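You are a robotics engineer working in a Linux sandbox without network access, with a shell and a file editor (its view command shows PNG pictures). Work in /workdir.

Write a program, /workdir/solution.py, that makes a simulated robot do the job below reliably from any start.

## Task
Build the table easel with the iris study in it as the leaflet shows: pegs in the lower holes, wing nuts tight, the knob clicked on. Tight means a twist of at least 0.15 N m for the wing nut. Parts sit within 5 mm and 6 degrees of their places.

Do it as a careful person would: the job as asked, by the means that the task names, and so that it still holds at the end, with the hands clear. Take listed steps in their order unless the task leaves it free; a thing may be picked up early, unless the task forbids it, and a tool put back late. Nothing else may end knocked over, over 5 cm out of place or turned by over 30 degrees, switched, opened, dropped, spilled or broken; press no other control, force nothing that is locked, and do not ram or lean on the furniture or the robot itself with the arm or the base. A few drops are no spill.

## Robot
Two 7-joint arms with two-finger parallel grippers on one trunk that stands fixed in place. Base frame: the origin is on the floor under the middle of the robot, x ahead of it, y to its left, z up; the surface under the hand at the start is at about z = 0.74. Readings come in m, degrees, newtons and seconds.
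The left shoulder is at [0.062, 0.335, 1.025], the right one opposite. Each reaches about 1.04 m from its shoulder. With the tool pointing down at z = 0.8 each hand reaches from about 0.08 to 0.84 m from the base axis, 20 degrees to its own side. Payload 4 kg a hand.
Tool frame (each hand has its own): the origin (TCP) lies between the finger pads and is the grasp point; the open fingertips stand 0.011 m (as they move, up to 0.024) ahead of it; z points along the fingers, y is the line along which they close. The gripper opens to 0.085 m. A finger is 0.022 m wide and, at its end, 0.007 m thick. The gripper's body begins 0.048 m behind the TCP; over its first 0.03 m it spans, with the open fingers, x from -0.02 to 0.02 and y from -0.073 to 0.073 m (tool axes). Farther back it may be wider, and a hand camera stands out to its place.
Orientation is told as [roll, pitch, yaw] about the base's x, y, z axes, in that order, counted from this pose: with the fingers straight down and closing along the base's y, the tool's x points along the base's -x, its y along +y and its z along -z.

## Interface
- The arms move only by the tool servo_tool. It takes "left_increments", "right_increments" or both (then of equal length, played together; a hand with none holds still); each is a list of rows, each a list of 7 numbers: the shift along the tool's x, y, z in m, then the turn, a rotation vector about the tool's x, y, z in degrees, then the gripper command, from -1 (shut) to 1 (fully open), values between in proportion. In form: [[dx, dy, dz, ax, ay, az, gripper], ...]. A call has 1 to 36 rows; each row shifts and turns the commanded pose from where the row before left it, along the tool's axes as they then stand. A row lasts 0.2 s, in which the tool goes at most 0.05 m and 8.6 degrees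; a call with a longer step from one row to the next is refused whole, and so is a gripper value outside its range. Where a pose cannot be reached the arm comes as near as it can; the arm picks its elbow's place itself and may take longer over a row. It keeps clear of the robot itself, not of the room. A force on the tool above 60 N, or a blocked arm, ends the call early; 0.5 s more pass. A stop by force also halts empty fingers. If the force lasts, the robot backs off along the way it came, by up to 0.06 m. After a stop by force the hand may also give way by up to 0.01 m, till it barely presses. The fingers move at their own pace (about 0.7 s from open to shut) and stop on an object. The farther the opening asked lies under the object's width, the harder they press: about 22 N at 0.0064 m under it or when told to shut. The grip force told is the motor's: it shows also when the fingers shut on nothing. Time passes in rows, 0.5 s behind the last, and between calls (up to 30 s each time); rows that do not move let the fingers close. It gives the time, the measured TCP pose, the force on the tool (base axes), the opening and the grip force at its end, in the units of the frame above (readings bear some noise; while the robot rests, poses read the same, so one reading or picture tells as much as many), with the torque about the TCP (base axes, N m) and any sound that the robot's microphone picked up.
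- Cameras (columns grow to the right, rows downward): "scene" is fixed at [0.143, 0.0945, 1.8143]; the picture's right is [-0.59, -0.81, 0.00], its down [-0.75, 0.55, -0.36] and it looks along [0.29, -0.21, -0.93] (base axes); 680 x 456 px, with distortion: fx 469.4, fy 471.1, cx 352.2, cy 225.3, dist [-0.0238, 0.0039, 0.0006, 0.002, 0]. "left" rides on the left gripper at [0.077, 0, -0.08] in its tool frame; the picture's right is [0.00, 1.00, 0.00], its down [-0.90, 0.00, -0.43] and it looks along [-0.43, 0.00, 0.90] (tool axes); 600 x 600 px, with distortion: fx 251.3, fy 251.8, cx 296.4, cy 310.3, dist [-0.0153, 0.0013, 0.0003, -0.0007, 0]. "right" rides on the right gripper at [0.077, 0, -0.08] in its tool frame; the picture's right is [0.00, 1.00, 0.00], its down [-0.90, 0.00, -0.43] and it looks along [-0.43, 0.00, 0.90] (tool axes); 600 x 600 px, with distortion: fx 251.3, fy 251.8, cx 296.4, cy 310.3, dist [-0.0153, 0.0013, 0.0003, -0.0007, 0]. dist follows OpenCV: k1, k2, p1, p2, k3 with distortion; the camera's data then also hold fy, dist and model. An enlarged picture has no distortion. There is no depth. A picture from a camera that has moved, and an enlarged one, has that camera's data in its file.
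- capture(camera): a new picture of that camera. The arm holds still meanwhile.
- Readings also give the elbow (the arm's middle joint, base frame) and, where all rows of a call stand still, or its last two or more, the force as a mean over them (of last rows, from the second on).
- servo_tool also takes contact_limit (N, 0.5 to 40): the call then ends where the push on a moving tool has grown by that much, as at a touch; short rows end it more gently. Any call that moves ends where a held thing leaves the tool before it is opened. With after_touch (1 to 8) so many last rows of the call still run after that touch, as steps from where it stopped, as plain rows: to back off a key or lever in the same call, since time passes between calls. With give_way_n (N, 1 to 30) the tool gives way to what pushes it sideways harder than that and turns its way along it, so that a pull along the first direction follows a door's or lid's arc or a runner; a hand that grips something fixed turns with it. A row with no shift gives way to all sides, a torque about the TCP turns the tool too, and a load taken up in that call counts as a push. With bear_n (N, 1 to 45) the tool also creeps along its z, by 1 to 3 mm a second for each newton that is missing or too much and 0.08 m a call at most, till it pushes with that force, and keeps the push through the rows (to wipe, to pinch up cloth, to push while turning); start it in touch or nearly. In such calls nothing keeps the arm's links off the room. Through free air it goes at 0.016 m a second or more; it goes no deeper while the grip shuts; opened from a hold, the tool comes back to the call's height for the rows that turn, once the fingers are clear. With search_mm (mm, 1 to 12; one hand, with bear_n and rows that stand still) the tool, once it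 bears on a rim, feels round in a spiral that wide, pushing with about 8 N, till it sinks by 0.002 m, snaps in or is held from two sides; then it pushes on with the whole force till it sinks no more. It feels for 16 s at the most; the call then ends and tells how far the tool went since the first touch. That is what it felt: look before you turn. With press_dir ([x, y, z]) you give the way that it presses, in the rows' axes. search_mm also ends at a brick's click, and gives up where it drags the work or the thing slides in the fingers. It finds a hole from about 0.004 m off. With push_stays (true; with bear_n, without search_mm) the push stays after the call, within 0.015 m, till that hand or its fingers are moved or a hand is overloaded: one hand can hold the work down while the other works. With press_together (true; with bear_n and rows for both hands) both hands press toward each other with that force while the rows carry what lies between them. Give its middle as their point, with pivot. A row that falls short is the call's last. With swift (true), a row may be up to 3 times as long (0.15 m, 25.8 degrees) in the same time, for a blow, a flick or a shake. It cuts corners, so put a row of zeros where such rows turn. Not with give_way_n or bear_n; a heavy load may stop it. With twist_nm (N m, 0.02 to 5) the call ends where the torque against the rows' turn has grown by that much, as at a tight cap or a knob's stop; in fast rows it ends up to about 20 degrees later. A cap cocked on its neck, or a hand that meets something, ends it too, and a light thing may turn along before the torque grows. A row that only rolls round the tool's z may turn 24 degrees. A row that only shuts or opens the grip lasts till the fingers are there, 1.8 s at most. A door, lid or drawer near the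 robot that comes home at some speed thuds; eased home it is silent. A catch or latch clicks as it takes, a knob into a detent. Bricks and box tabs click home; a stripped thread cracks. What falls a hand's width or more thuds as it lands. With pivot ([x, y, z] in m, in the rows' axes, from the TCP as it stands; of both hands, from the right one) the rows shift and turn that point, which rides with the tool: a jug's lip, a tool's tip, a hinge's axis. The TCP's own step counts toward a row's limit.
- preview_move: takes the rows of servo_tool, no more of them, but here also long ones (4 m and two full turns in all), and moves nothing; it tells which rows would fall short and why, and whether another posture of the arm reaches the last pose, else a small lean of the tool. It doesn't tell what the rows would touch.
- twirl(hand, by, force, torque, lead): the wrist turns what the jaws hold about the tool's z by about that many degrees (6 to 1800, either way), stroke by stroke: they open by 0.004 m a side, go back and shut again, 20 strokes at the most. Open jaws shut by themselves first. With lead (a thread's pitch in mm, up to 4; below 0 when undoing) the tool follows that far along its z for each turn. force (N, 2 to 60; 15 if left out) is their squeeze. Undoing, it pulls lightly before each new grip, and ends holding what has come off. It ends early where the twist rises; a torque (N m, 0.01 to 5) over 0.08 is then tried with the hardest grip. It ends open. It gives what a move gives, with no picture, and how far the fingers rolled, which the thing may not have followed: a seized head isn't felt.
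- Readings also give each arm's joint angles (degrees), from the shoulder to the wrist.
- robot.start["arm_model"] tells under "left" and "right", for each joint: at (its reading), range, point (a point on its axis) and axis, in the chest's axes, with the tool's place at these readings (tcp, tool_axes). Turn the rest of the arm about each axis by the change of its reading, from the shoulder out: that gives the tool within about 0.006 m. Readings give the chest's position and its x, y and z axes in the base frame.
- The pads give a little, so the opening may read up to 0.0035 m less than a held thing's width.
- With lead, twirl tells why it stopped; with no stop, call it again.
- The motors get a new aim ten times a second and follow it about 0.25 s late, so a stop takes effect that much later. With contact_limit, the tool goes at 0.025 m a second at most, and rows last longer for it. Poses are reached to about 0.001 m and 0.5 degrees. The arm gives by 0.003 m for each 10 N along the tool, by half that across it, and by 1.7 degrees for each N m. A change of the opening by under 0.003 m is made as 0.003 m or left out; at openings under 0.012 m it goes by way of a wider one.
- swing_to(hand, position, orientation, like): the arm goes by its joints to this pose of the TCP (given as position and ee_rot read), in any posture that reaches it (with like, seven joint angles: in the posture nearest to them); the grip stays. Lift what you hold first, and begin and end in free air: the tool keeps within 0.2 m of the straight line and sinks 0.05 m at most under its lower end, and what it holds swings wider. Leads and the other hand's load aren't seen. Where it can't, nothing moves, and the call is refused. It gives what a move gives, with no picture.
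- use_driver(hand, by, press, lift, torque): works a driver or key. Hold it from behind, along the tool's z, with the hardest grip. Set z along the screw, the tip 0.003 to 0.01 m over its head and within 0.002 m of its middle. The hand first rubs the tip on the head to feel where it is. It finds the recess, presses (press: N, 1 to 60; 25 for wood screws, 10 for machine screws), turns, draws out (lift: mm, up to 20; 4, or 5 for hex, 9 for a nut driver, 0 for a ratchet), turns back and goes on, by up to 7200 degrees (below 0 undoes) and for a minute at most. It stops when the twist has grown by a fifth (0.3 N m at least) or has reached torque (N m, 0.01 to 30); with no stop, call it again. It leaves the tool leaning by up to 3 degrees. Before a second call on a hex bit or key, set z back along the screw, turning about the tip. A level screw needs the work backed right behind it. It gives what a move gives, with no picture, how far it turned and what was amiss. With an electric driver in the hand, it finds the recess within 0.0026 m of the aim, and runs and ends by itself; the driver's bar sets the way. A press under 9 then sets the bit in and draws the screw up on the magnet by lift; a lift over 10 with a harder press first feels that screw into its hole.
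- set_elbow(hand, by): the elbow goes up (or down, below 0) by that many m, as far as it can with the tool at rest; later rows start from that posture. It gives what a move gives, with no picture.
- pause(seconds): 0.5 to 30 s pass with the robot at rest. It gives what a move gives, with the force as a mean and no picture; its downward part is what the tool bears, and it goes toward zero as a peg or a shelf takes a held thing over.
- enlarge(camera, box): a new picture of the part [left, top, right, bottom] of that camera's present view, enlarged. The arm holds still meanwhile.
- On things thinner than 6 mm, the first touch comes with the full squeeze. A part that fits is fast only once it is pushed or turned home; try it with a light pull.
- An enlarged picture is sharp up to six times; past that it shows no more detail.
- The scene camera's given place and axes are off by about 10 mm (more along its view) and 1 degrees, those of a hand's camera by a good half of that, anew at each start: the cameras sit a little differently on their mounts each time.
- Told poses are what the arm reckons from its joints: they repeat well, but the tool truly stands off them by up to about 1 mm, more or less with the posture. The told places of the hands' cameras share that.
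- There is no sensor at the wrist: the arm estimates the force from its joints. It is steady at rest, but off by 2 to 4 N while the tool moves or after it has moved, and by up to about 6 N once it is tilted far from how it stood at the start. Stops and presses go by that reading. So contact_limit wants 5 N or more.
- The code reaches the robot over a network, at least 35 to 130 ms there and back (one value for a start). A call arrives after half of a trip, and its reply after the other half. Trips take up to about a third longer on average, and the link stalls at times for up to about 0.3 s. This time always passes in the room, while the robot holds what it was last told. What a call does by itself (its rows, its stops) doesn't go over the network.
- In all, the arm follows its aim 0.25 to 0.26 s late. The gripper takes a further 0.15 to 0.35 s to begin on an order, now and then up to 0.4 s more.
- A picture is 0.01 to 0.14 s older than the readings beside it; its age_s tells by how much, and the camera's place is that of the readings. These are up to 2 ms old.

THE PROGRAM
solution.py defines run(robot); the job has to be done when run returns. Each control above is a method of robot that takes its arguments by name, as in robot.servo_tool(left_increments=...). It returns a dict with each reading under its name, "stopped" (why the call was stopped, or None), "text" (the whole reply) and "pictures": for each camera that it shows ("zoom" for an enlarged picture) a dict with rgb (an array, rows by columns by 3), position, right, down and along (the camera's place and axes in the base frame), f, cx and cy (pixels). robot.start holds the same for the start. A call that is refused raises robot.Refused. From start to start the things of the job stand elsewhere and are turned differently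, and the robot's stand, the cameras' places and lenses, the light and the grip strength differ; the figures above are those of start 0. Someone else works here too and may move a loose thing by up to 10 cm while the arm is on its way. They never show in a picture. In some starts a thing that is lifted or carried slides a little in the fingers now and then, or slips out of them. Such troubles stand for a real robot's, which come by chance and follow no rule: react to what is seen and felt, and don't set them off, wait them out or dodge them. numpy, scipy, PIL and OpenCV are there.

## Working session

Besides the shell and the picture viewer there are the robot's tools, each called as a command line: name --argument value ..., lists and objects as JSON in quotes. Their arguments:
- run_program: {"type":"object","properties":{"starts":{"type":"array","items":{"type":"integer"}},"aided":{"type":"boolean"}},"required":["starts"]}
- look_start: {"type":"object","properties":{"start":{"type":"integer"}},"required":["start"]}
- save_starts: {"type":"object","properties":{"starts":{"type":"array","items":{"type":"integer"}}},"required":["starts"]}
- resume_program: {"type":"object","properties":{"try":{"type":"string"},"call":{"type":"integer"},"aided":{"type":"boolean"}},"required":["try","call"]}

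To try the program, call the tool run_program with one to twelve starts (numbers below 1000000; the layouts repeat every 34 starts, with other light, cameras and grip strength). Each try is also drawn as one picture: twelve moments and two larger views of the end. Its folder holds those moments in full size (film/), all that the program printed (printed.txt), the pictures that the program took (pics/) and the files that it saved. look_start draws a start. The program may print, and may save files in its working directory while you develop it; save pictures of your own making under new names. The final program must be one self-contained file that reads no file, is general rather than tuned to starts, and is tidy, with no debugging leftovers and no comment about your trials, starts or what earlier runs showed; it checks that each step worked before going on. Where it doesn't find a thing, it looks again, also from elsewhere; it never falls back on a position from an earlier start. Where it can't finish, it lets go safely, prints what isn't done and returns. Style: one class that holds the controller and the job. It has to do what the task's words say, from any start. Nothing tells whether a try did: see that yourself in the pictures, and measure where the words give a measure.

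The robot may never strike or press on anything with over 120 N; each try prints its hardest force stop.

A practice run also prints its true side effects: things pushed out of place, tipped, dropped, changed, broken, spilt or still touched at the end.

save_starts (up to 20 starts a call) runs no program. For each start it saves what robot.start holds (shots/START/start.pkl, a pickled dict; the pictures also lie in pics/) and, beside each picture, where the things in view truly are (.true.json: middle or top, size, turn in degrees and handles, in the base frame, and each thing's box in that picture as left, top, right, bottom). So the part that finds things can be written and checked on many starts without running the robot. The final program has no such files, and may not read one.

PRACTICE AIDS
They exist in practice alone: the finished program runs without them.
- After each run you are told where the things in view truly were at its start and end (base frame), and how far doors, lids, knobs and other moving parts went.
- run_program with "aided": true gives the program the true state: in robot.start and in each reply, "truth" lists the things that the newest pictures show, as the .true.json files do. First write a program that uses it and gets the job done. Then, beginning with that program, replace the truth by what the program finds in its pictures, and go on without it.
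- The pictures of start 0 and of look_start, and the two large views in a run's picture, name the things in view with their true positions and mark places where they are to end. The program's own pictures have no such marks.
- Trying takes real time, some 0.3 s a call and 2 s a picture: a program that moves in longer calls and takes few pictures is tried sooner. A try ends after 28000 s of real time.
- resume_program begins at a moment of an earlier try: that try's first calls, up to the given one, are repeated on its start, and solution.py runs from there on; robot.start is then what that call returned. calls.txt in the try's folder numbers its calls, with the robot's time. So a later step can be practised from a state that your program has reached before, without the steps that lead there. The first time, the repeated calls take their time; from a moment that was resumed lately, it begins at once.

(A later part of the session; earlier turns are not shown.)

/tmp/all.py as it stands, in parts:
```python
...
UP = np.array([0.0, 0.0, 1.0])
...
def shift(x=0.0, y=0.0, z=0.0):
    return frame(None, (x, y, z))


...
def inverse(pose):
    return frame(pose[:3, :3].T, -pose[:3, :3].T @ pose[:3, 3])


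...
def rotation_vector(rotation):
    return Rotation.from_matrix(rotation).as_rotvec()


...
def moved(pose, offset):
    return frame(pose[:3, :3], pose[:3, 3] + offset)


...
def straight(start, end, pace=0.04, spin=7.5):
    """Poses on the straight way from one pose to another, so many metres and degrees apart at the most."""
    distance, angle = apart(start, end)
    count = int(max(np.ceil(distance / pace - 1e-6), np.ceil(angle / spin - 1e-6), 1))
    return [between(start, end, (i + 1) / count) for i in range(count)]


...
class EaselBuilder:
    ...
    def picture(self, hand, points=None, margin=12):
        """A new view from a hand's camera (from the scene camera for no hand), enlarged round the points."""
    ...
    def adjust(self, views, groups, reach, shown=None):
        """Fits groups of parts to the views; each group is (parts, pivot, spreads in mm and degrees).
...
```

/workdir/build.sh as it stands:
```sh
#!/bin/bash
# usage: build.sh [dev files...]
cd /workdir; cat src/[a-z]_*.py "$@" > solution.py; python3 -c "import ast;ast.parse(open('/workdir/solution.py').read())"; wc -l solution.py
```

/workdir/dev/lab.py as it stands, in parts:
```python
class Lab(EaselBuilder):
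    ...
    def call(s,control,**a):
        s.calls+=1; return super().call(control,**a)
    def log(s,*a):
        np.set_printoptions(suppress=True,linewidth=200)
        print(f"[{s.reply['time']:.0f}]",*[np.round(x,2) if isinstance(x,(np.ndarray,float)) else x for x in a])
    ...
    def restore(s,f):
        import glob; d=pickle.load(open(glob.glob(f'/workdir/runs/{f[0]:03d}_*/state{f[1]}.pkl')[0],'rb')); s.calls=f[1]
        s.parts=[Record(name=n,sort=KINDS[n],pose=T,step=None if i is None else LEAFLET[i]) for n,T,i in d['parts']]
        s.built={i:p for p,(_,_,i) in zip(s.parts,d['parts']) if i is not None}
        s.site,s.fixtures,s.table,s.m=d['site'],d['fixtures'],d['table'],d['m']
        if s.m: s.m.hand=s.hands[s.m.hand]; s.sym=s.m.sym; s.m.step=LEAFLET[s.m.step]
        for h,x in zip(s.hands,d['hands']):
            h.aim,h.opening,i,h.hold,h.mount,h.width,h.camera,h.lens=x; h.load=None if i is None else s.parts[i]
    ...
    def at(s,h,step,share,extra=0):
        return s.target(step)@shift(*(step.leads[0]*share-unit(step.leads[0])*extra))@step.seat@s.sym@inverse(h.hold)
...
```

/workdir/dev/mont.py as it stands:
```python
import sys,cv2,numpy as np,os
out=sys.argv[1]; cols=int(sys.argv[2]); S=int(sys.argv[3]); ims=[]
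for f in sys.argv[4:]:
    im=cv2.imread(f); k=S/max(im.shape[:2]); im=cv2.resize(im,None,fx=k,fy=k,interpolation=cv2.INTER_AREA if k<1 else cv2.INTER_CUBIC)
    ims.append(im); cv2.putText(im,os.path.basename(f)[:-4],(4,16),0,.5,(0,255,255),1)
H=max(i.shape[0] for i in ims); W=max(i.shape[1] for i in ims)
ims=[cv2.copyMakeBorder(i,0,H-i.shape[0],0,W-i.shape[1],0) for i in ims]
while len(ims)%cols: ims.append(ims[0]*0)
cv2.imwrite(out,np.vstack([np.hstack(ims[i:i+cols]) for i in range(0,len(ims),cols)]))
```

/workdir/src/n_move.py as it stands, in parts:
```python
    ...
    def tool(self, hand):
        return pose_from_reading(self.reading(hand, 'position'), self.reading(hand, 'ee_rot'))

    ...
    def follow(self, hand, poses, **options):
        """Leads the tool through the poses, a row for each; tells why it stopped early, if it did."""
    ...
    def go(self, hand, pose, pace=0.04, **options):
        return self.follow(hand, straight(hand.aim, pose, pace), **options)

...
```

```bash
cd /workdir/runs/012_start0 && cut -c1-230 printed.txt | sed -n 3,52p; ls fit*; python3 /workdir/dev/mont.py /workdir/pics/m1.png 3 600 fit01[2-7].png
```

```text
[29] saved 14
[29] clear nut left 3.96 0.03 (0.550,-0.202,0.767) tilt 15 dir -60 camup 0.3 | (0.698,0.085,0.767) tilt 15 dir -70 camup 0.3
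[49] look nut [-0.1   1.56 -0.01 15.89] 148 0.84
[54] grip pos [ 550.6 -201.3  767.3] F [-0.4  0.5 -0.8] T [ 0.   -0.12  0.1 ] open 34.0 21.5 []
[55] lifted pos [ 550.4 -201.1  837.4] F [ 0.4 -0.3 -3.1] T [-0.05  0.06 -0.05] open 34.0 21.9 []
[62] laid pos [698.1  84.  767.9] F [-1.2 -0.5  1.9] T [0.11 0.06 0.09] open 34.0 21.6 []
[65] clear knob right 1.07 0.02 (0.420,-0.215,0.766) tilt 0 dir 101 camup 0.0 | (0.560,0.020,0.766) tilt 0 dir 130 camup 0.0
[74] look knob [ 0.1  -1.    0.05 14.86] 99 0.64
[79] grip pos [ 419.4 -216.   766.3] F [0.  0.2 0. ] T [-0.13  0.06  0.16] open 22.0 21.8 []
[80] lifted pos [ 419.6 -215.9  836.5] F [0.5 0.5 0.7] T [-0.15  0.11  0.1 ] open 22.0 22.3 []
[86] laid pos [560.3  19.6 766.7] F [-0.1 -1.9  1.6] T [ 0.26 -0.03  0.16] open 22.0 21.2 []
[89] clear clamp right 0.68 0.05 (0.387,-0.093,0.762) tilt 0 dir -93 camup -0.0 | (0.340,-0.020,0.762) tilt 0 dir -90 camup -0.0
[92] look clamp [-0.41 -0.33  0.22 -0.66] 360 0.96
[97] grip pos [386.  -92.6 763.4] F [-0.5 -0.7  0.7] T [ 0.05 -0.04  0.09] open 52.0 21.4 []
[99] lifted pos [386.1 -92.8 833.6] F [ 0.2  0.  -0.3] T [-0.02  0.02  0.26] open 52.0 21.5 []
[102] laid pos [340.7 -19.3 763.8] F [-1.1  0.  -0.4] T [-0.1  -0.16  0.05] open 52.0 21.8 []
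[106]   true {'name': 'wing nut', 'centre': [0.699, 0.079, 0.746], 'yaw': -160.0, 'tilt': 90, 'foot_top_z': [0.735, 0.757]}
[106]   true {'name': 'wing nut', 'centre': [0.286, -0.156, 0.746], 'yaw': -89.0, 'tilt': 90, 'foot_top_z': [0.74, 0.753]}
[106]   true {'name': 'mast knob', 'centre': [0.559, 0.022, 0.748], 'yaw': -80.0, 'tilt': 0, 'foot_top_z': [0.74, 0.756]}
[106] saved 50
[106] foot right seat 0.86 0.07 [12.54  0.   36.62] (0.412,0.047,0.777) tilt 15 dir -98 camup -0.3 | (0.485,-0.068,0.777) tilt 15 dir 90 camup -0.3
[108] look foot [-1.4  -0.67  0.32 -3.87] 303 0.96
[113] grip pos [411.1  46.9 778. ] F [-0.2 -0.8  1.8] T [ 0.07 -0.01  0.11] open 72.0 21.9 []
[115] lifted pos [411.   46.8 847.8] F [ 1.1 -0.2  0.1] T [0.07 0.2  0.02] open 72.0 21.6 []
[121] measure foot [ 1.22 -0.15 -0.88 -0.85 -4.42 -3.51 -0.65 -0.61  0.16  0.45] err [0.12 0.08 0.09 1.65 3.78 1.68 0.14 0.06 0.22 2.07] [('foot', 265, 0.83), ('sole', 198, 0.93)]
[122] measure foot [ 0.13  0.32  0.08  0.26 -1.63  0.78  0.07 -0.32 -0.06  0.16] err [0.13 0.1  0.1  1.89 4.32 1.85 0.14 0.07 0.22 2.36] [('foot', 257, 0.78), ('sole', 198, 0.92)]
[123] saved 61
[125] pushed pos [485.4 -66.7 793.2] F [ 0.5  0.9 -1.6] T [-0.15  0.15  0.22] open 72.0 22.0 ["stopped in row 6 (right hand): the force on the tool changed by as much as was asked; the commanded pose now lies on the row's line, as
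[125]   left [-0.63  0.44 15.88]
[125] measure foot [  0.23   0.15   0.22  -0.17 -20.38   0.65  -0.29  -0.07   0.01  -1.63] err [0.13 0.11 0.1  1.83 4.21 1.87 0.13 0.06 0.2  2.86] [('foot', 245, 0.86), ('sole', 201, 0.89)]
[126] press pos [485.5 -66.7 788.9] F [-1.2 -0.4 -0.4] T [-0.04  0.01  0.19] open 72.0 21.6 []
[126]   left [-1.    0.35 11.56]
[129] pull pos [485.2 -66.4 798. ] F [ 0.2  0.3 -0.4] T [-0.12  0.1   0.16] open 72.0 21.6 []
[129]   left [-1.3   0.05 20.66]
[131] pushed pos [485.6 -67.9 784.8] F [-2.4 -1.1 -0.6] T [-0.09 -0.16  0.17] open 72.0 22.2 ["stopped in row 6 (right hand): the force on the tool changed by as much as was asked; the commanded pose now lies on the row's line, as
[131]   left [0.65 0.34 7.31]
[134] foot right seat 0.55 0.03 [ 0.    3.   57.42] (0.637,-0.238,0.797) tilt 0 dir 96 camup -0.0 | (0.487,-0.195,0.798) tilt 0 dir 180 camup -0.0
[136] look foot [ 0.36  2.01  0.18 -0.7 ] 271 0.92
[141] grip pos [ 635.7 -234.8  798.8] F [-0.9 -0.5 -0.5] T [ 0.01 -0.11  0.17] open 30.0 21.5 []
[143] lifted pos [ 635.9 -234.   869.5] F [ 0.8 -0.3 -0.1] T [-0.1   0.19  0.11] open 30.0 21.8 []
[148] measure foot [-0.93  0.56 -0.17 -1.1   3.85  8.5   0.42  1.16  0.04 -2.48] err [0.08 0.06 0.1  2.38 1.67 1.01 0.09 0.12 0.19 1.61] [('foot', 289, 0.91), ('sole', 161, 0.93), ('foot', 8, 0.25)]
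[149] measure foot [ 0.4  -0.06  0.13  0.99 -2.26 -1.05 -0.13  0.35 -0.06 -1.65] err [0.07 0.06 0.1  2.36 1.42 0.98 0.08 0.12 0.19 1.59] [('foot', 291, 0.9), ('sole', 158, 0.93), ('foot', 7, 0.14)]
[152] pushed pos [ 488.  -194.8  813.7] F [-1.1 -1.1 -0.8] T [ 0.06 -0.16  0.05] open 30.0 21.8 ["stopped in row 8 (right hand): the force on the tool changed by as much as was asked; the commanded pose now lies on the row's line,
[152]   left [-0.41  0.28 15.03]
[155]   true {'name': 'weighted easel sole', 'centre': [0.485, -0.125, 0.754], 'yaw': -90.0, 'tilt': 0, 'foot_top_z': [0.74, 0.768]}
[155]   true {'name': 'easel foot', 'centre': [0.48, -0.056, 0.774], 'yaw': -90.0, 'tilt': 32, 'foot_top_z': [0.744, 0.804]}
[155]   true {'name': 'easel foot', 'centre': [0.48, -0.196, 0.774], 'yaw': -90.0, 'tilt': 32, 'foot_top_z': [0.744, 0.804]}
[155] saved 84
[155] upright left seat 2.29 0.02 [  0.   -19.62 114.08] (0.530,0.098,0.769) tilt 30 dir 179 camup 0.5 | (0.467,-0.055,0.878) tilt 60 dir -1 camup -0.9
[169] look upright [-1.97  0.44  0.1  12.33] 167 0.98
fit001.png
fit002.png
fit003.png
fit004.png
fit005.png
fit006.png
fit007.png
fit008.png
fit009.png
fit010.png
fit011.png
fit012.png
fit013.png
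fit014.png
fit015.png
fit016.png
fit017.png
fit018.png
fit019.png
fit020.png
```

View /workdir/pics/m1.png

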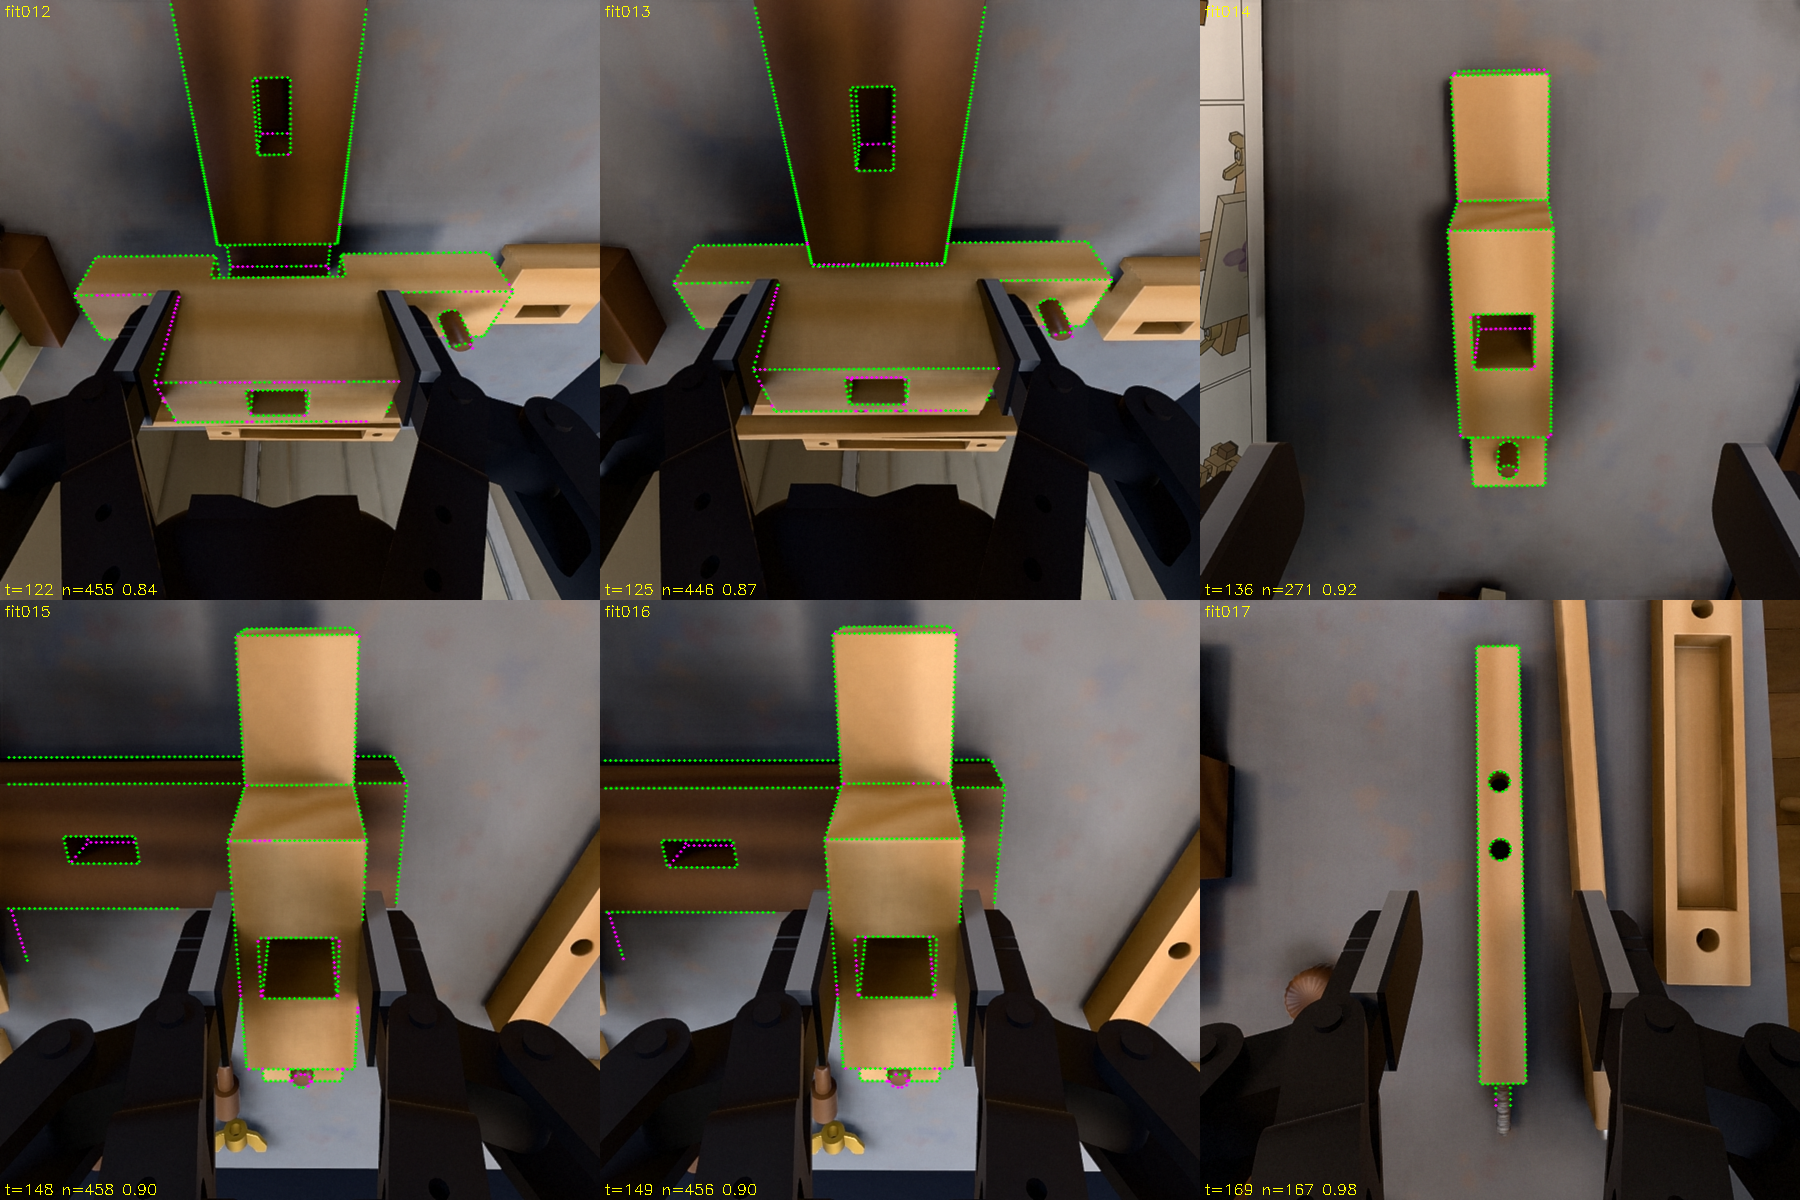

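```bash
cd /workdir && cat runs/012_start0/pics/060_zoom.json runs/012_start0/pics/062_zoom.json 2>/dev/null | head -c 1500; ls runs/012_start0/pics | head -40 | tr '\n' ' '
cat > dev/t1.py <<'EOF'

def run(robot):
    s=Lab(robot); s.restore((12,61)); m=s.m; h=m.hand
    T=s.at(h,m.step,1.0); sole=s.built[0]
    def probe(tag,want,pic=True):
        a=s.tool(h); out=[tag,'read',(a-want)[:3,3]*1e3,np.degrees(rotation_vector(a[:3,:3]@want[:3,:3].T))]
        if pic:
            v=s.picture(h); b=v.told@inverse(h.camera)
            h.load.pose=b@h.hold
            r=s.adjust([v],[([sole],sole.pose,(2,2,.01,0,0,.01))],.002)
            r2=s.adjust([v],[([h.load],shift(*b[:3,3]),(2,2,.01,0,0,.01))],.002)
            out+=['told',(b-want)[:3,3]*1e3,'sole',r.numbers[:2]*1e3,'held',r2.numbers[:2]*1e3]
        s.log(*out)
    for i in range(3):
        s.go(h,moved(T,.008*UP)); s.go(h,T,.003); probe('down',T)
        s.call('pause',seconds=.5); probe(' pause',T)
        s.call('pause',seconds=2); probe(' pause2',T,False)
    for i in range(4):
        s.go(h,moved(T,.008*UP)); s.follow(h,straight(h.aim,T,.003)+[T,T,T]); probe('still rows',T,False)
    for i in range(4):
        s.go(h,moved(T,.008*UP)); s.go(h,T,.001); probe('slow',T,False)
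    for i in range(8):
        W=moved(T,[i*.0002,0,0]); s.go(h,W); probe('creep x',W,False)
    for i in range(8):
        W=moved(T,[0,0,.008-i*.001]); s.go(h,W); probe('creep z',W,False)
    for k in range(2):
      off=np.zeros(3); s.go(h,moved(T,.008*UP)); s.go(h,T,.003)
      for i in range(5):
        off-=(s.tool(h)-T)[:3,3]*(1,1,0); s.go(h,moved(T,off)); probe('integrate',T,False)
EOF
./build.sh dev/aid.py dev/lab.py dev/t1.py
```

```text
000_left.json 000_left.png 000_right.json 000_right.png 000_scene.json 000_scene.png 003_zoom.json 003_zoom.png 006_zoom.json 006_zoom.png 008_zoom.json 008_zoom.png 012_zoom.json 012_zoom.png 015_zoom.json 015_zoom.png 017_zoom.json 017_zoom.png 022_zoom.json 022_zoom.png 037_zoom.json 037_zoom.png 051_zoom.json 051_zoom.png 063_scene.json 063_scene.png 065_zoom.json 065_zoom.png 073_zoom.json 073_zoom.png 075_zoom.json 075_zoom.png 078_zoom.json 078_zoom.png 087_zoom.json 087_zoom.png 095_zoom.json 095_zoom.png 097_zoom.json 097_zoom.png 1375 solution.py
```

resume_program --try "012_start0" --call 61

```text
start 0: the program crashed; ended at 123 s after 0 calls; force stops 0; side effects: easel foot0 is still touched; picture: runs/013_start0/film.png
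truly, at the start (base frame, m): weighted easel sole middle [0.485, -0.125, 0.754], turned -90.0 degrees; easel foot middle [0.414, 0.034, 0.766], turned 82.0 degrees; easel upright middle [0.514, 0.099, 0.749], turned -90.0 degrees; ledge peg middle [0.286, -0.081, 0.747], turned -109.0 degrees; easel foot middle [0.636, -0.227, 0.766], turned -174.0 degrees; easel upright middle [0.473, -0.322, 0.749], turned -108.0 degrees; ledge peg middle [0.331, -0.154, 0.747], turned -92.0 degrees; picture ledge middle [0.597, -0.527, 0.748], turned -55.0 degrees; top rail middle [0.325, -0.37, 0.746], turned 79.0 degrees; easel mast middle [0.487, 0.135, 0.752], turned -178.0 degrees; iris study middle [0.635, -0.021, 0.819], turned -99.0 degrees; picture clamp middle [0.386, -0.092, 0.749], turned -3.0 degrees; brush trough middle [0.468, 0.185, 0.748], turned 178.0 degrees; wing nut middle [0.553, -0.205, 0.746], turned -150.0 degrees; wing nut middle [0.286, -0.156, 0.746], turned -89.0 degrees; mast knob middle [0.42, -0.214, 0.748], turned -109.0 degrees
truly, at the end (base frame, m): weighted easel sole middle [0.485, -0.125, 0.754], turned -90.0 degrees; easel foot middle [0.48, -0.055, 0.798], turned -90.0 degrees; easel upright middle [0.514, 0.099, 0.749], turned -90.0 degrees; ledge peg middle [0.286, -0.081, 0.747], turned -109.0 degrees; easel foot middle [0.636, -0.227, 0.766], turned -174.0 degrees; easel upright middle [0.473, -0.322, 0.749], turned -108.0 degrees; ledge peg middle [0.331, -0.154, 0.747], turned -92.0 degrees; picture ledge middle [0.597, -0.527, 0.748], turned -55.0 degrees; top rail middle [0.325, -0.37, 0.746], turned 79.0 degrees; easel mast middle [0.487, 0.135, 0.752], turned -178.0 degrees; iris study middle [0.635, -0.021, 0.819],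 turned -99.0 degrees; picture clamp middle [0.34, -0.019, 0.749], turned 0.0 degrees; brush trough middle [0.468, 0.185, 0.748], turned 178.0 degrees; wing nut middle [0.699, 0.079, 0.746], turned -160.0 degrees; wing nut middle [0.286, -0.156, 0.746], turned -89.0 degrees; mast knob middle [0.559, 0.022, 0.748], turned -80.0 degrees
Traceback (most recent call last):
  File "solution.py", line 1349, in run
    s=Lab(robot); s.restore((12,61)); m=s.m; h=m.hand
  File "solution.py", line 727, in __init__
    hand.lens = make_view(robot.start['pictures'][hand.name], hand.name)
                          ~~~~~~~~~~~~~~~~~~~~~~~^^^^^^^^^^^
KeyError: 'left'
```

```bash
cd /workdir && ls -la . src dev && wc -l src/*.py dev/*.py && cat build.sh
```

```text
.:
total 116
drwxr-xr-x  8 agent agent  4096 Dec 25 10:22 .
drwxr-xr-x 22 root  root   4096 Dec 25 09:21 ..
-rwxr-xr-x  1 agent agent   187 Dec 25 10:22 build.sh
drwxr-xr-x  2 agent agent  4096 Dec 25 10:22 dev
drwxr-xr-x  2 agent agent  4096 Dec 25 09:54 pics
drwxr-xr-x 16 agent agent  4096 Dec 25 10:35 runs
drwxr-xr-x 38 agent agent  4096 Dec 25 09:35 shots
-rw-r--r--  1 agent agent 76975 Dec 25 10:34 solution.py
drwxr-xr-x  2 agent agent  4096 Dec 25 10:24 src
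drwxr-xr-x  3 agent agent  4096 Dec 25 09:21 start0

dev:
total 88
drwxr-xr-x 2 agent agent 4096 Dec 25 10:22 .
drwxr-xr-x 8 agent agent 4096 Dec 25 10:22 ..
-rw-r--r-- 1 agent agent 1799 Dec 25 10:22 aid.py
-rw-r--r-- 1 agent agent 3097 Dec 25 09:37 base.py
-rw-r--r-- 1 agent agent 3409 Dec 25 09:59 exp1.py
-rw-r--r-- 1 agent agent  858 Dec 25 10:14 exp2.py
-rw-r--r-- 1 agent agent 8268 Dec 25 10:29 lab.py
-rw-r--r-- 1 agent agent  329 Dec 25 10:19 load.py
-rw-r--r-- 1 agent agent 8437 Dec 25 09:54 meas.pkl
-rw-r--r-- 1 agent agent 1444 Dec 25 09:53 measure.py
-rw-r--r-- 1 agent agent 4244 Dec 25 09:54 measure2.py
-rw-r--r-- 1 agent agent  607 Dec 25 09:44 mont.py
-rw-r--r-- 1 agent agent 1618 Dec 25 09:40 plotlay.py
-rw-r--r-- 1 agent agent 2877 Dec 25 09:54 shapes_p.py
-rw-r--r-- 1 agent agent 1449 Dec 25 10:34 t1.py
-rw-r--r-- 1 agent agent 1338 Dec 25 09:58 t_arm.py
-rw-r--r-- 1 agent agent  241 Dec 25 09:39 truth.py

src:
total 88
drwxr-xr-x 2 agent agent  4096 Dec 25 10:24 .
drwxr-xr-x 8 agent agent  4096 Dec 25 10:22 ..
-rw-r--r-- 1 agent agent  7294 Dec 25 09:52 a_geom.py
-rw-r--r-- 1 agent agent 10306 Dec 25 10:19 b_arm.py
-rw-r--r-- 1 agent agent 10082 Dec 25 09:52 c_vision.py
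-rw-r--r-- 1 agent agent  9531 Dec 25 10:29 d_parts.py
-rw-r--r-- 1 agent agent  1461 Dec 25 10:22 m_class.py
-rw-r--r-- 1 agent agent  6712 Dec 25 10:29 n_move.py
-rw-r--r-- 1 agent agent 11701 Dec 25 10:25 o_plan.py
-rw-r--r-- 1 agent agent  4096 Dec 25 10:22 p_look.py
-rw-r--r-- 1 agent agent  4276 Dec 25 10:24 q_calib.py
  184 src/a_geom.py
  188 src/b_arm.py
  182 src/c_vision.py
  146 src/d_parts.py
   37 src/m_class.py
  131 src/n_move.py
  187 src/o_plan.py
   69 src/p_look.py
   70 src/q_calib.py
   32 dev/aid.py
   61 dev/base.py
   50 dev/exp1.py
   13 dev/exp2.py
  120 dev/lab.py
    7 dev/load.py
   29 dev/measure.py
   71 dev/measure2.py
    9 dev/mont.py
   28 dev/plotlay.py
   27 dev/shapes_p.py
   29 dev/t1.py
   24 dev/t_arm.py
    7 dev/truth.py
 1701 total
#!/bin/bash
# usage: build.sh [dev files...]
cd /workdir; cat src/[a-z]_*.py "$@" > solution.py; python3 -c "import ast;ast.parse(open('/workdir/solution.py').read())"; wc -l solution.py
```

```bash
cd /workdir && cat src/a_geom.py src/b_arm.py
```

```text
"""Builds the table easel with the iris study in it, step by step as the leaflet shows.

Every part is known by its shape. The shapes are fitted to the pictures to tell where the
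parts lie, how they sit in the fingers and where they have to go. Poses are 4 x 4 matrices,
lengths are in metres (in the drawings of the parts in millimetres), angles in degrees.
"""
import itertools
from types import SimpleNamespace as Record

import cv2
import numpy as np
from scipy import ndimage
from scipy.spatial.transform import Rotation

MM = 0.001
UP = np.array([0.0, 0.0, 1.0])


# ---------------------------------------------------------------- poses

def unit(v):
    v = np.asarray(v, float)
    return v / np.maximum(np.linalg.norm(v, axis=-1, keepdims=True), 1e-12)


def frame(rotation=None, position=(0, 0, 0)):
    pose = np.eye(4)
    if rotation is not None:
        pose[:3, :3] = rotation
    pose[:3, 3] = position
    return pose


def shift(x=0.0, y=0.0, z=0.0):
    return frame(None, (x, y, z))


def turn(axis, angle):
    axis = np.eye(3)['xyz'.index(axis)] if isinstance(axis, str) else unit(axis)
    return frame(cv2.Rodrigues(axis * np.radians(angle))[0])


def nudge(six):
    """The pose of a small shift and a rotation vector (radians)."""
    return frame(cv2.Rodrigues(np.asarray(six[3:], float))[0], six[:3])


def inverse(pose):
    return frame(pose[:3, :3].T, -pose[:3, :3].T @ pose[:3, 3])


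def apply(pose, points):
    return np.asarray(points, float) @ pose[:3, :3].T + pose[:3, 3]


def rotation_vector(rotation):
    return Rotation.from_matrix(rotation).as_rotvec()


def apart(a, b):
    """Distance and angle between two poses."""
    return (float(np.linalg.norm(a[:3, 3] - b[:3, 3])),
            float(np.degrees(np.linalg.norm(rotation_vector(a[:3, :3].T @ b[:3, :3])))))


def between(a, b, share):
    spin = rotation_vector(a[:3, :3].T @ b[:3, :3]) * share
    return frame(a[:3, :3] @ cv2.Rodrigues(spin)[0], a[:3, 3] + share * (b[:3, 3] - a[:3, 3]))


def moved(pose, offset):
    return frame(pose[:3, :3], pose[:3, 3] + offset)


def about(point, motion):
    """The motion, carried out about a point."""
    return shift(*point) @ motion @ shift(*(-np.asarray(point)))


def heading(v):
    return float(np.degrees(np.arctan2(v[1], v[0])))


FINGERS_DOWN = np.diag([-1.0, 1.0, -1.0])


def pose_from_reading(position, angles):
    return frame(Rotation.from_euler('xyz', angles, degrees=True).as_matrix() @ FINGERS_DOWN, position)


def angles_of(pose):
    m = pose[:3, :3] @ FINGERS_DOWN
    pitch = np.arctan2(-m[2, 0], np.hypot(m[0, 0], m[1, 0]))
    if np.hypot(m[0, 0], m[1, 0]) < 1e-6:
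        return np.degrees([0.0, pitch, np.arctan2(-m[0, 1], m[1, 1])]).tolist()
    return np.degrees([np.arctan2(m[2, 1], m[2, 2]), pitch, np.arctan2(m[1, 0], m[0, 0])]).tolist()


# ---------------------------------------------------------------- shapes

def block(x, y, z):
    """A box by its extents in mm; a single number is a width about the middle."""
    return np.array([(-e / 2, e / 2) if np.isscalar(e) else e for e in (x, y, z)], float) * MM


def carve(blocks, cuts):
    """The solid boxes and the edges (start, end, two face normals, convex) of blocks less cuts."""
    grid = [np.unique(np.round([b[a] for b in (*blocks, *cuts)], 9)) for a in range(3)]
    middles = np.stack(np.meshgrid(*[(g[1:] + g[:-1]) / 2 for g in grid], indexing='ij'), -1)
    filled = np.zeros(middles.shape[:3], bool)
    for group, value in ((blocks, True), (cuts, False)):
        for b in group:
            filled[((middles > b[:, 0]) & (middles < b[:, 1])).all(-1)] = value
    edges = []
    for a in range(3):
        b, c = (a + 1) % 3, (a + 2) % 3
        cells = np.pad(filled.transpose(a, b, c), ((0, 0), (1, 1), (1, 1)))
        for j, k in itertools.product(range(len(grid[b])), range(len(grid[c]))):
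            at = 0
            for quad, run in itertools.groupby(tuple(q.ravel()) for q in cells[:, j:j + 2, k:k + 2]):
                length = len(list(run))
                if sum(quad) % 2:
                    convex = sum(quad) == 1
                    odd = np.array(divmod(quad.index(convex), 2)) * 2 - 1
                    ends = np.zeros((2, 3))
                    ends[:, a], ends[:, b], ends[:, c] = grid[a][[at, at + length]], grid[b][j], grid[c][k]
                    sign = -1 if convex else 1
                    edges.append((*ends, sign * odd[0] * np.eye(3)[b], sign * odd[1] * np.eye(3)[c], convex))
                at += length
    solids, left = [], filled.copy()
    while left.any():
        low = np.argwhere(left)[0]
        high = low + 1
        for a, grow in itertools.product((2, 1, 0), (1, -1)):
            while True:
                trial = np.array([low, high])
                trial[int(grow > 0), a] += grow
                if trial.min() < 0 or trial[1, a] > filled.shape[a] or not filled[tuple(map(slice, *trial))].all():
                    break
                low, high = trial
        left[tuple(map(slice, low, high))] = False
        solids.append([(grid[a][low[a]], grid[a][high[a]]) for a in range(3)])
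    return [np.array(s) for s in solids], edges


def ring(centre, axis, radius, cap, hole=False, convex=True, sides=32):
    """The edges of a circle (mm) about an axis; cap tells which way its flat face looks."""
    e = np.roll(np.eye(3), -axis, 0)
    angles = np.arange(2 * sides + 1) * np.pi / sides
    out = np.cos(angles)[:, None] * e[1] + np.sin(angles)[:, None] * e[2]
    points = (np.array(centre) + out * radius / np.cos(np.pi / sides)) * MM
    return [(points[i], points[i + 2], cap * e[0], out[i + 1] * (-1 if hole else 1), convex)
            for i in range(0, 2 * sides, 2)]


def plate(outline, thickness):
    """The edges of a counter-clockwise outline in the x-z plane (mm) that is so thick along y."""
    edges = []
    for (x0, z0), (x1, z1) in zip(outline, outline[1:]):
        out = unit([z1 - z0, 0, x0 - x1])
        for side in (-1, 1):
            y = side * thickness / 2
            edges.append((np.array([x0, y, z0]) * MM, np.array([x1, y, z1]) * MM, np.array([0, side, 0]), out, True))
    return edges


def shape(blocks=(), cuts=(), rods=(), lines=(), extra=(), fillet=0.0):
    """A shape of carved blocks, upright rods (x, y, from z, to z, radius), more edges and more boxes."""
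    solids, edges = carve(blocks, cuts) if blocks else ([], [])
    radii = [fillet * MM * e[4] for e in edges] + [0.0] * len(lines)
    edges = edges + list(lines)
    rods = np.array(rods, float).reshape(-1, 5) * MM
    around = [np.array([(x - r, x + r), (y - r, y + r), (z0, z1)]) for x, y, z0, z1, r in rods]
    inside = [b.mean(1, keepdims=True) + (b - b.mean(1, keepdims=True)) * [[0.72], [0.72], [1]] for b in around]
    hull = np.array([*blocks, *around, *extra])
    start, end, first, second, convex = (np.array([e[i] for e in edges]) for i in range(5))
    bounds = np.stack([hull[:, :, 0].min(0), hull[:, :, 1].max(0)], 1)
    return Record(start=start, end=end, first=first.astype(float), second=second.astype(float), convex=convex,
                  radius=np.array(radii), rods=rods, solids=np.array(solids + inside), hull=hull,
                  bounds=bounds, middle=bounds.mean(1))


def corners(box):
    return np.array(list(itertools.product(*box)))


# ---------------------------------------------------------------- the arms

def spins(axis, angles):
    """Rotation matrices about y or z, for an array of angles in radians."""
    c, s, zero, one = np.cos(angles), np.sin(angles), np.zeros_like(angles), np.ones_like(angles)
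    rows = (c, zero, s, zero, one, zero, -s, zero, c) if axis == 'y' else (c, -s, zero, s, c, zero, zero, zero, one)
    return np.stack(rows, -1).reshape(np.shape(angles) + (3, 3))


def make_arm(model, chest):
    """The arm's measures when it stands straight up, its joints turning about z and y by turns."""
    back, points, axes = np.eye(4), [], []
    for at, point, axis in zip(model['at'], model['point'], model['axis']):
        points.append(apply(back, point))
        axes.append(back[:3, :3] @ axis)
        back = about(points[-1], turn(axes[-1], -at)) @ back
    tool = back @ frame(np.array(model['tool_axes']).T, model['tcp'])
    tool[:3, :3] = np.round(tool[:3, :3])
    return Record(shoulder=chest + (points[0][0], points[0][1], points[1][2]), range=np.array(model['range'], float),
                  signs=np.sign([a[2 - i % 2] for i, a in enumerate(axes)]), tool=tool[:3, :3],
                  offsets=(points[2][1] - points[0][1], points[4][1] - points[2][1]),
                  lengths=(points[3][2] - points[1][2], points[5][2] - points[3][2], tool[2, 3] - points[5][2]))


def forward(arm, joints):
    """Tool poses, elbows and wrists for an array of joint angles."""
    q = np.radians(np.asarray(joints, float) * arm.signs)
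    upper = spins('z', q[..., 0]) @ spins('y', q[..., 1])
    rolled = upper @ spins('z', q[..., 2])
    fore = rolled @ spins('y', q[..., 3])
    hand = fore @ spins('z', q[..., 4]) @ spins('y', q[..., 5]) @ spins('z', q[..., 6])
    elbow = arm.shoulder + upper @ (0, arm.offsets[0], arm.lengths[0])
    wrist = elbow + rolled[..., 1] * arm.offsets[1] + fore[..., 2] * arm.lengths[1]
    pose = np.zeros(q.shape[:-1] + (4, 4))
    pose[..., :3, :3], pose[..., :3, 3], pose[..., 3, 3] = hand @ arm.tool, wrist + hand[..., 2] * arm.lengths[2], 1
    return pose, elbow, wrist


ARM_ROLLS = np.arange(-120.0, 121.0, 20.0)


def postures(arm, poses, rolls=ARM_ROLLS):
    """Joint angles [pose, posture, joint] for each roll of the upper arm and both ways of the wrist; NaN if none."""
    (a, b), (upper, fore, hand) = arm.offsets, arm.lengths
    to = (poses[:, :3, 3] - poses[:, :3, 2] * hand - arm.shoulder)[:, None]
    q3 = np.radians(rolls * arm.signs[2])[None] + np.zeros((len(poses), 1))
    c3, s3 = np.cos(q3), np.sin(q3)
    with np.errstate(invalid='ignore'):
        rest = (to ** 2).sum(2) - a * a - b * b - upper ** 2 - fore ** 2 - 2 * a * b * c3
        q4 = np.arctan2(a * s3, upper) + arm.signs[3] * np.arccos(rest / (2 * fore * np.hypot(upper, a * s3)))
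        x, y = fore * np.sin(q4) * c3 - b * s3, a + fore * np.sin(q4) * s3 + b * c3
        z = upper + fore * np.cos(q4)
        q2 = np.arccos(to[..., 2] / np.hypot(x, z)) - np.arctan2(x, z)
    q1 = np.arctan2(to[..., 1], to[..., 0]) - np.arctan2(y, np.cos(q2) * x + np.sin(q2) * z)
    base = spins('z', q1) @ spins('y', q2) @ spins('z', q3) @ spins('y', q4)
    m = base.swapaxes(-1, -2) @ (poses[:, None, :3, :3] @ arm.tool.T)
    q5, q7 = np.arctan2(m[..., 1, 2], m[..., 0, 2]), np.arctan2(m[..., 2, 1], -m[..., 2, 0])
    q6 = np.arccos(np.clip(m[..., 2, 2], -1, 1))
    q = np.concatenate([np.stack([q1, q2, q3, q4, q5, q6, q7], -1),
                        np.stack([q1, q2, q3, q4, q5 + np.pi, -q6, q7 + np.pi], -1)], 1)
    return (np.degrees(q) * arm.signs + 180) % 360 - 180


def strain(arm, joints):
    """What a posture costs: little with the elbow up and the joints far from their ends, infinite beyond them."""
    q = np.nan_to_num(joints)
    room = np.minimum(q - arm.range[:, 0], arm.range[:, 1] - q)
    swing, lift = (np.radians(q[..., i] * arm.signs[i]) for i in (0, 1))
    inward = -arm.lengths[0] * np.sin(lift) * np.sin(swing) * np.sign(arm.shoulder[1])
    cost = ((np.maximum(25 - room, 0) / 20) ** 2).sum(-1) + (np.maximum(35 - q[..., 3], 0) / 20) ** 2
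    cost += (np.maximum(25 - np.abs(q[..., 5]), 0) / 15) ** 2 + (np.maximum(15 - np.abs(q[..., 1]), 0) / 15) ** 2
    cost += (q[..., 2] / 110) ** 2 + 0.3 * (q[..., 5] < 0) + (np.maximum(inward - 0.22, 0) / 0.1) ** 2
    cost += (np.maximum(0.08 - arm.lengths[0] * np.cos(lift), 0) / 0.1) ** 2
    usable = np.isfinite(joints).all(-1) & (room > 4).all(-1) & (q[..., 3] > 12) & (np.abs(q[..., 0]) < 130)
    return np.where(usable, cost, np.inf)


def track(arm, joints, poses):
    """The joint angles along the poses when the joints move as little as they can; None where they can't follow."""
    path = []
    for pose in poses:
        for _ in range(8):
            tools = forward(arm, joints + np.vstack([np.zeros(7), 0.01 * np.eye(7)]))[0]
            tools = np.concatenate([tools, pose[None]])
            spin = tools[1:, :3, :3] @ tools[0, :3, :3].T
            change = np.hstack([tools[1:, :3, 3] - tools[0, :3, 3],
                                0.15 * (spin[:, [2, 0, 1], [1, 2, 0]] - spin[:, [1, 2, 0], [2, 0, 1]])])
            if np.linalg.norm(change[7]) < 0.001:
                break
            slope = change[:7].T / 0.01
            joints = joints + slope.T @ np.linalg.solve(slope @ slope.T + 2e-8 * np.eye(6), change[7])
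        else:
            return None
        if (joints < arm.range[:, 0] + 2).any() or (joints > arm.range[:, 1] - 2).any():
            return None
        path.append(joints)


def straight(start, end, pace=0.04, spin=7.5):
    """Poses on the straight way from one pose to another, so many metres and degrees apart at the most."""
    distance, angle = apart(start, end)
    count = int(max(np.ceil(distance / pace - 1e-6), np.ceil(angle / spin - 1e-6), 1))
    return [between(start, end, (i + 1) / count) for i in range(count)]


def by_joints(arm, start, end):
    """Joint angles on the straight way between two postures, so close that the tool takes one row for each."""
    tools = forward(arm, np.linspace(start, end, 41))[0]
    cosines = (np.einsum('nij,nij->n', tools[1:, :3, :3], tools[:-1, :3, :3]) - 1) / 2
    rows = np.maximum(np.linalg.norm(np.diff(tools[:, :3, 3], axis=0), axis=1) / 0.045,
                      np.degrees(np.arccos(np.clip(cosines, -1, 1))) / 8)
    rows = np.cumsum(np.append(0, np.maximum(rows, np.abs(end - start).max() / 40 / 12) + 1e-6))
    shares = np.interp(np.linspace(0, rows[-1], int(rows[-1]) + 2)[1:], rows, np.linspace(0, 1, 41))
    return start + shares[:, None] * (end - start)


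# ---------------------------------------------------------------- keeping clear

def fingertip(opening):
    """How far the fingertips stand ahead of the TCP."""
    return 0.0243 - 0.057 + np.sqrt(0.057 ** 2 - (opening / 2 - 0.005) ** 2)


def hand_boxes(opening, wider=0.0):
    """The hand in its tool frame: the pads, the fingers' backs, knuckles and links, the body, camera and wrist.

    The fingers' boxes also hold them when they are opened so much wider.
    """
    inner, outer = opening / 2 / MM, (opening + wider) / 2 / MM
    tip, root = fingertip(opening) / MM, fingertip(opening + wider) / MM - 38
    finger = [(22, (inner, outer + 7), (root, tip)), (17, (inner + 7, outer + 14), (root, tip - 6)),
              (40, (inner + 1, outer + 34), (root - 20, tip - 38)),
              (40, (min(inner + 1, 20), 71 + outer / 7), (-93, -39))]
    return np.array([block(x, sorted((side * y[0], side * y[1])), z) for x, y, z in finger for side in (-1, 1)]
                    + [block(46, 88, (-104, -45)), block(82, 82, (-255, -98)), block((-59, -30), 40, (-126, -80)),
                       block((60, 105), 40, (-122, -76)), block((35, 70), 18, (-132, -98)),
                       block((30, 83), 96, (-177, -133)), block(110, 110, (-365, -255))])


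def placed(boxes, poses):
    """Boxes at each of the poses as [pose, box, 5, 3]: three axes, the middle and the half sizes."""
    poses = np.reshape(poses, (-1, 4, 4))
    out = np.empty((len(poses), boxes.shape[-3], 5, 3))
    out[:, :, :3] = poses[:, None, :3, :3].swapaxes(-1, -2)
    out[:, :, 3] = boxes.mean(-1) @ poses[:, :3, :3].swapaxes(-1, -2) + poses[:, None, :3, 3]
    out[:, :, 4] = (boxes[..., 1] - boxes[..., 0]) / 2
    return out


def link_boxes(arm, joints):
    """Boxes round the upper arm and the forearm, for each posture."""
    _, elbow, wrist = forward(arm, np.reshape(joints, (-1, 7)))
    ends = [np.broadcast_to(arm.shoulder, elbow.shape), elbow, wrist]
    out = np.empty((len(elbow), 2, 5, 3))
    for i, radius in enumerate((0.06, 0.052)):
        along = unit(ends[i + 1] - ends[i])
        side = unit(np.cross(along, (0.01, 0.02, 1.0)))
        out[:, i, 0], out[:, i, 1], out[:, i, 2] = side, np.cross(along, side), along
        out[:, i, 3], out[:, i, 4] = (ends[i] + ends[i + 1]) / 2 + 0.02 * along, radius
        out[:, i, 4, 2] = np.linalg.norm(ends[i + 1] - ends[i], axis=1) / 2 + 0.03
    return out


def clearance(movers, fixed, far=0.05):
    """For each set of moving boxes, a lower bound of its distance to the fixed boxes; below 0 where they overlap."""
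    least = np.full(len(movers), far)
    if not len(fixed) or not len(movers):
        return least
    radius = np.linalg.norm(movers[..., 4, :], axis=-1)
    local = (movers[..., 3, :].reshape(-1, 3) @ fixed[:, :3].reshape(-1, 3).T).reshape(radius.shape + (-1, 3))
    outside = np.maximum(np.abs(local - np.einsum('nij,nj->ni', fixed[:, :3], fixed[:, 3])) - fixed[:, 4], 0)
    k, m, n = np.nonzero((outside ** 2).sum(-1) < (radius[..., None] + far) ** 2)
    a, b = movers[k, m], fixed[n]
    axes = np.concatenate([a[:, :3], b[:, :3], np.cross(a[:, :3, None], b[:, None, :3]).reshape(-1, 9, 3)], 1)
    length = np.linalg.norm(axes, axis=2)
    gap = np.abs(axes @ (a[:, 3] - b[:, 3])[..., None])
    for box in (a, b):
        gap = gap - np.abs(axes @ box[:, :3].swapaxes(1, 2)) @ box[:, 4, :, None]
    np.minimum.at(least, k, np.where(length > 1e-3, gap[..., 0] / np.maximum(length, 1e-3), -1).max(1, initial=-1))
    return least


def lowest(movers):
    """The height of the lowest corner of each set of boxes."""
    return (movers[..., 3, 2] - (np.abs(movers[..., :3, 2]) * movers[..., 4, :]).sum(-1)).min(-1)
```

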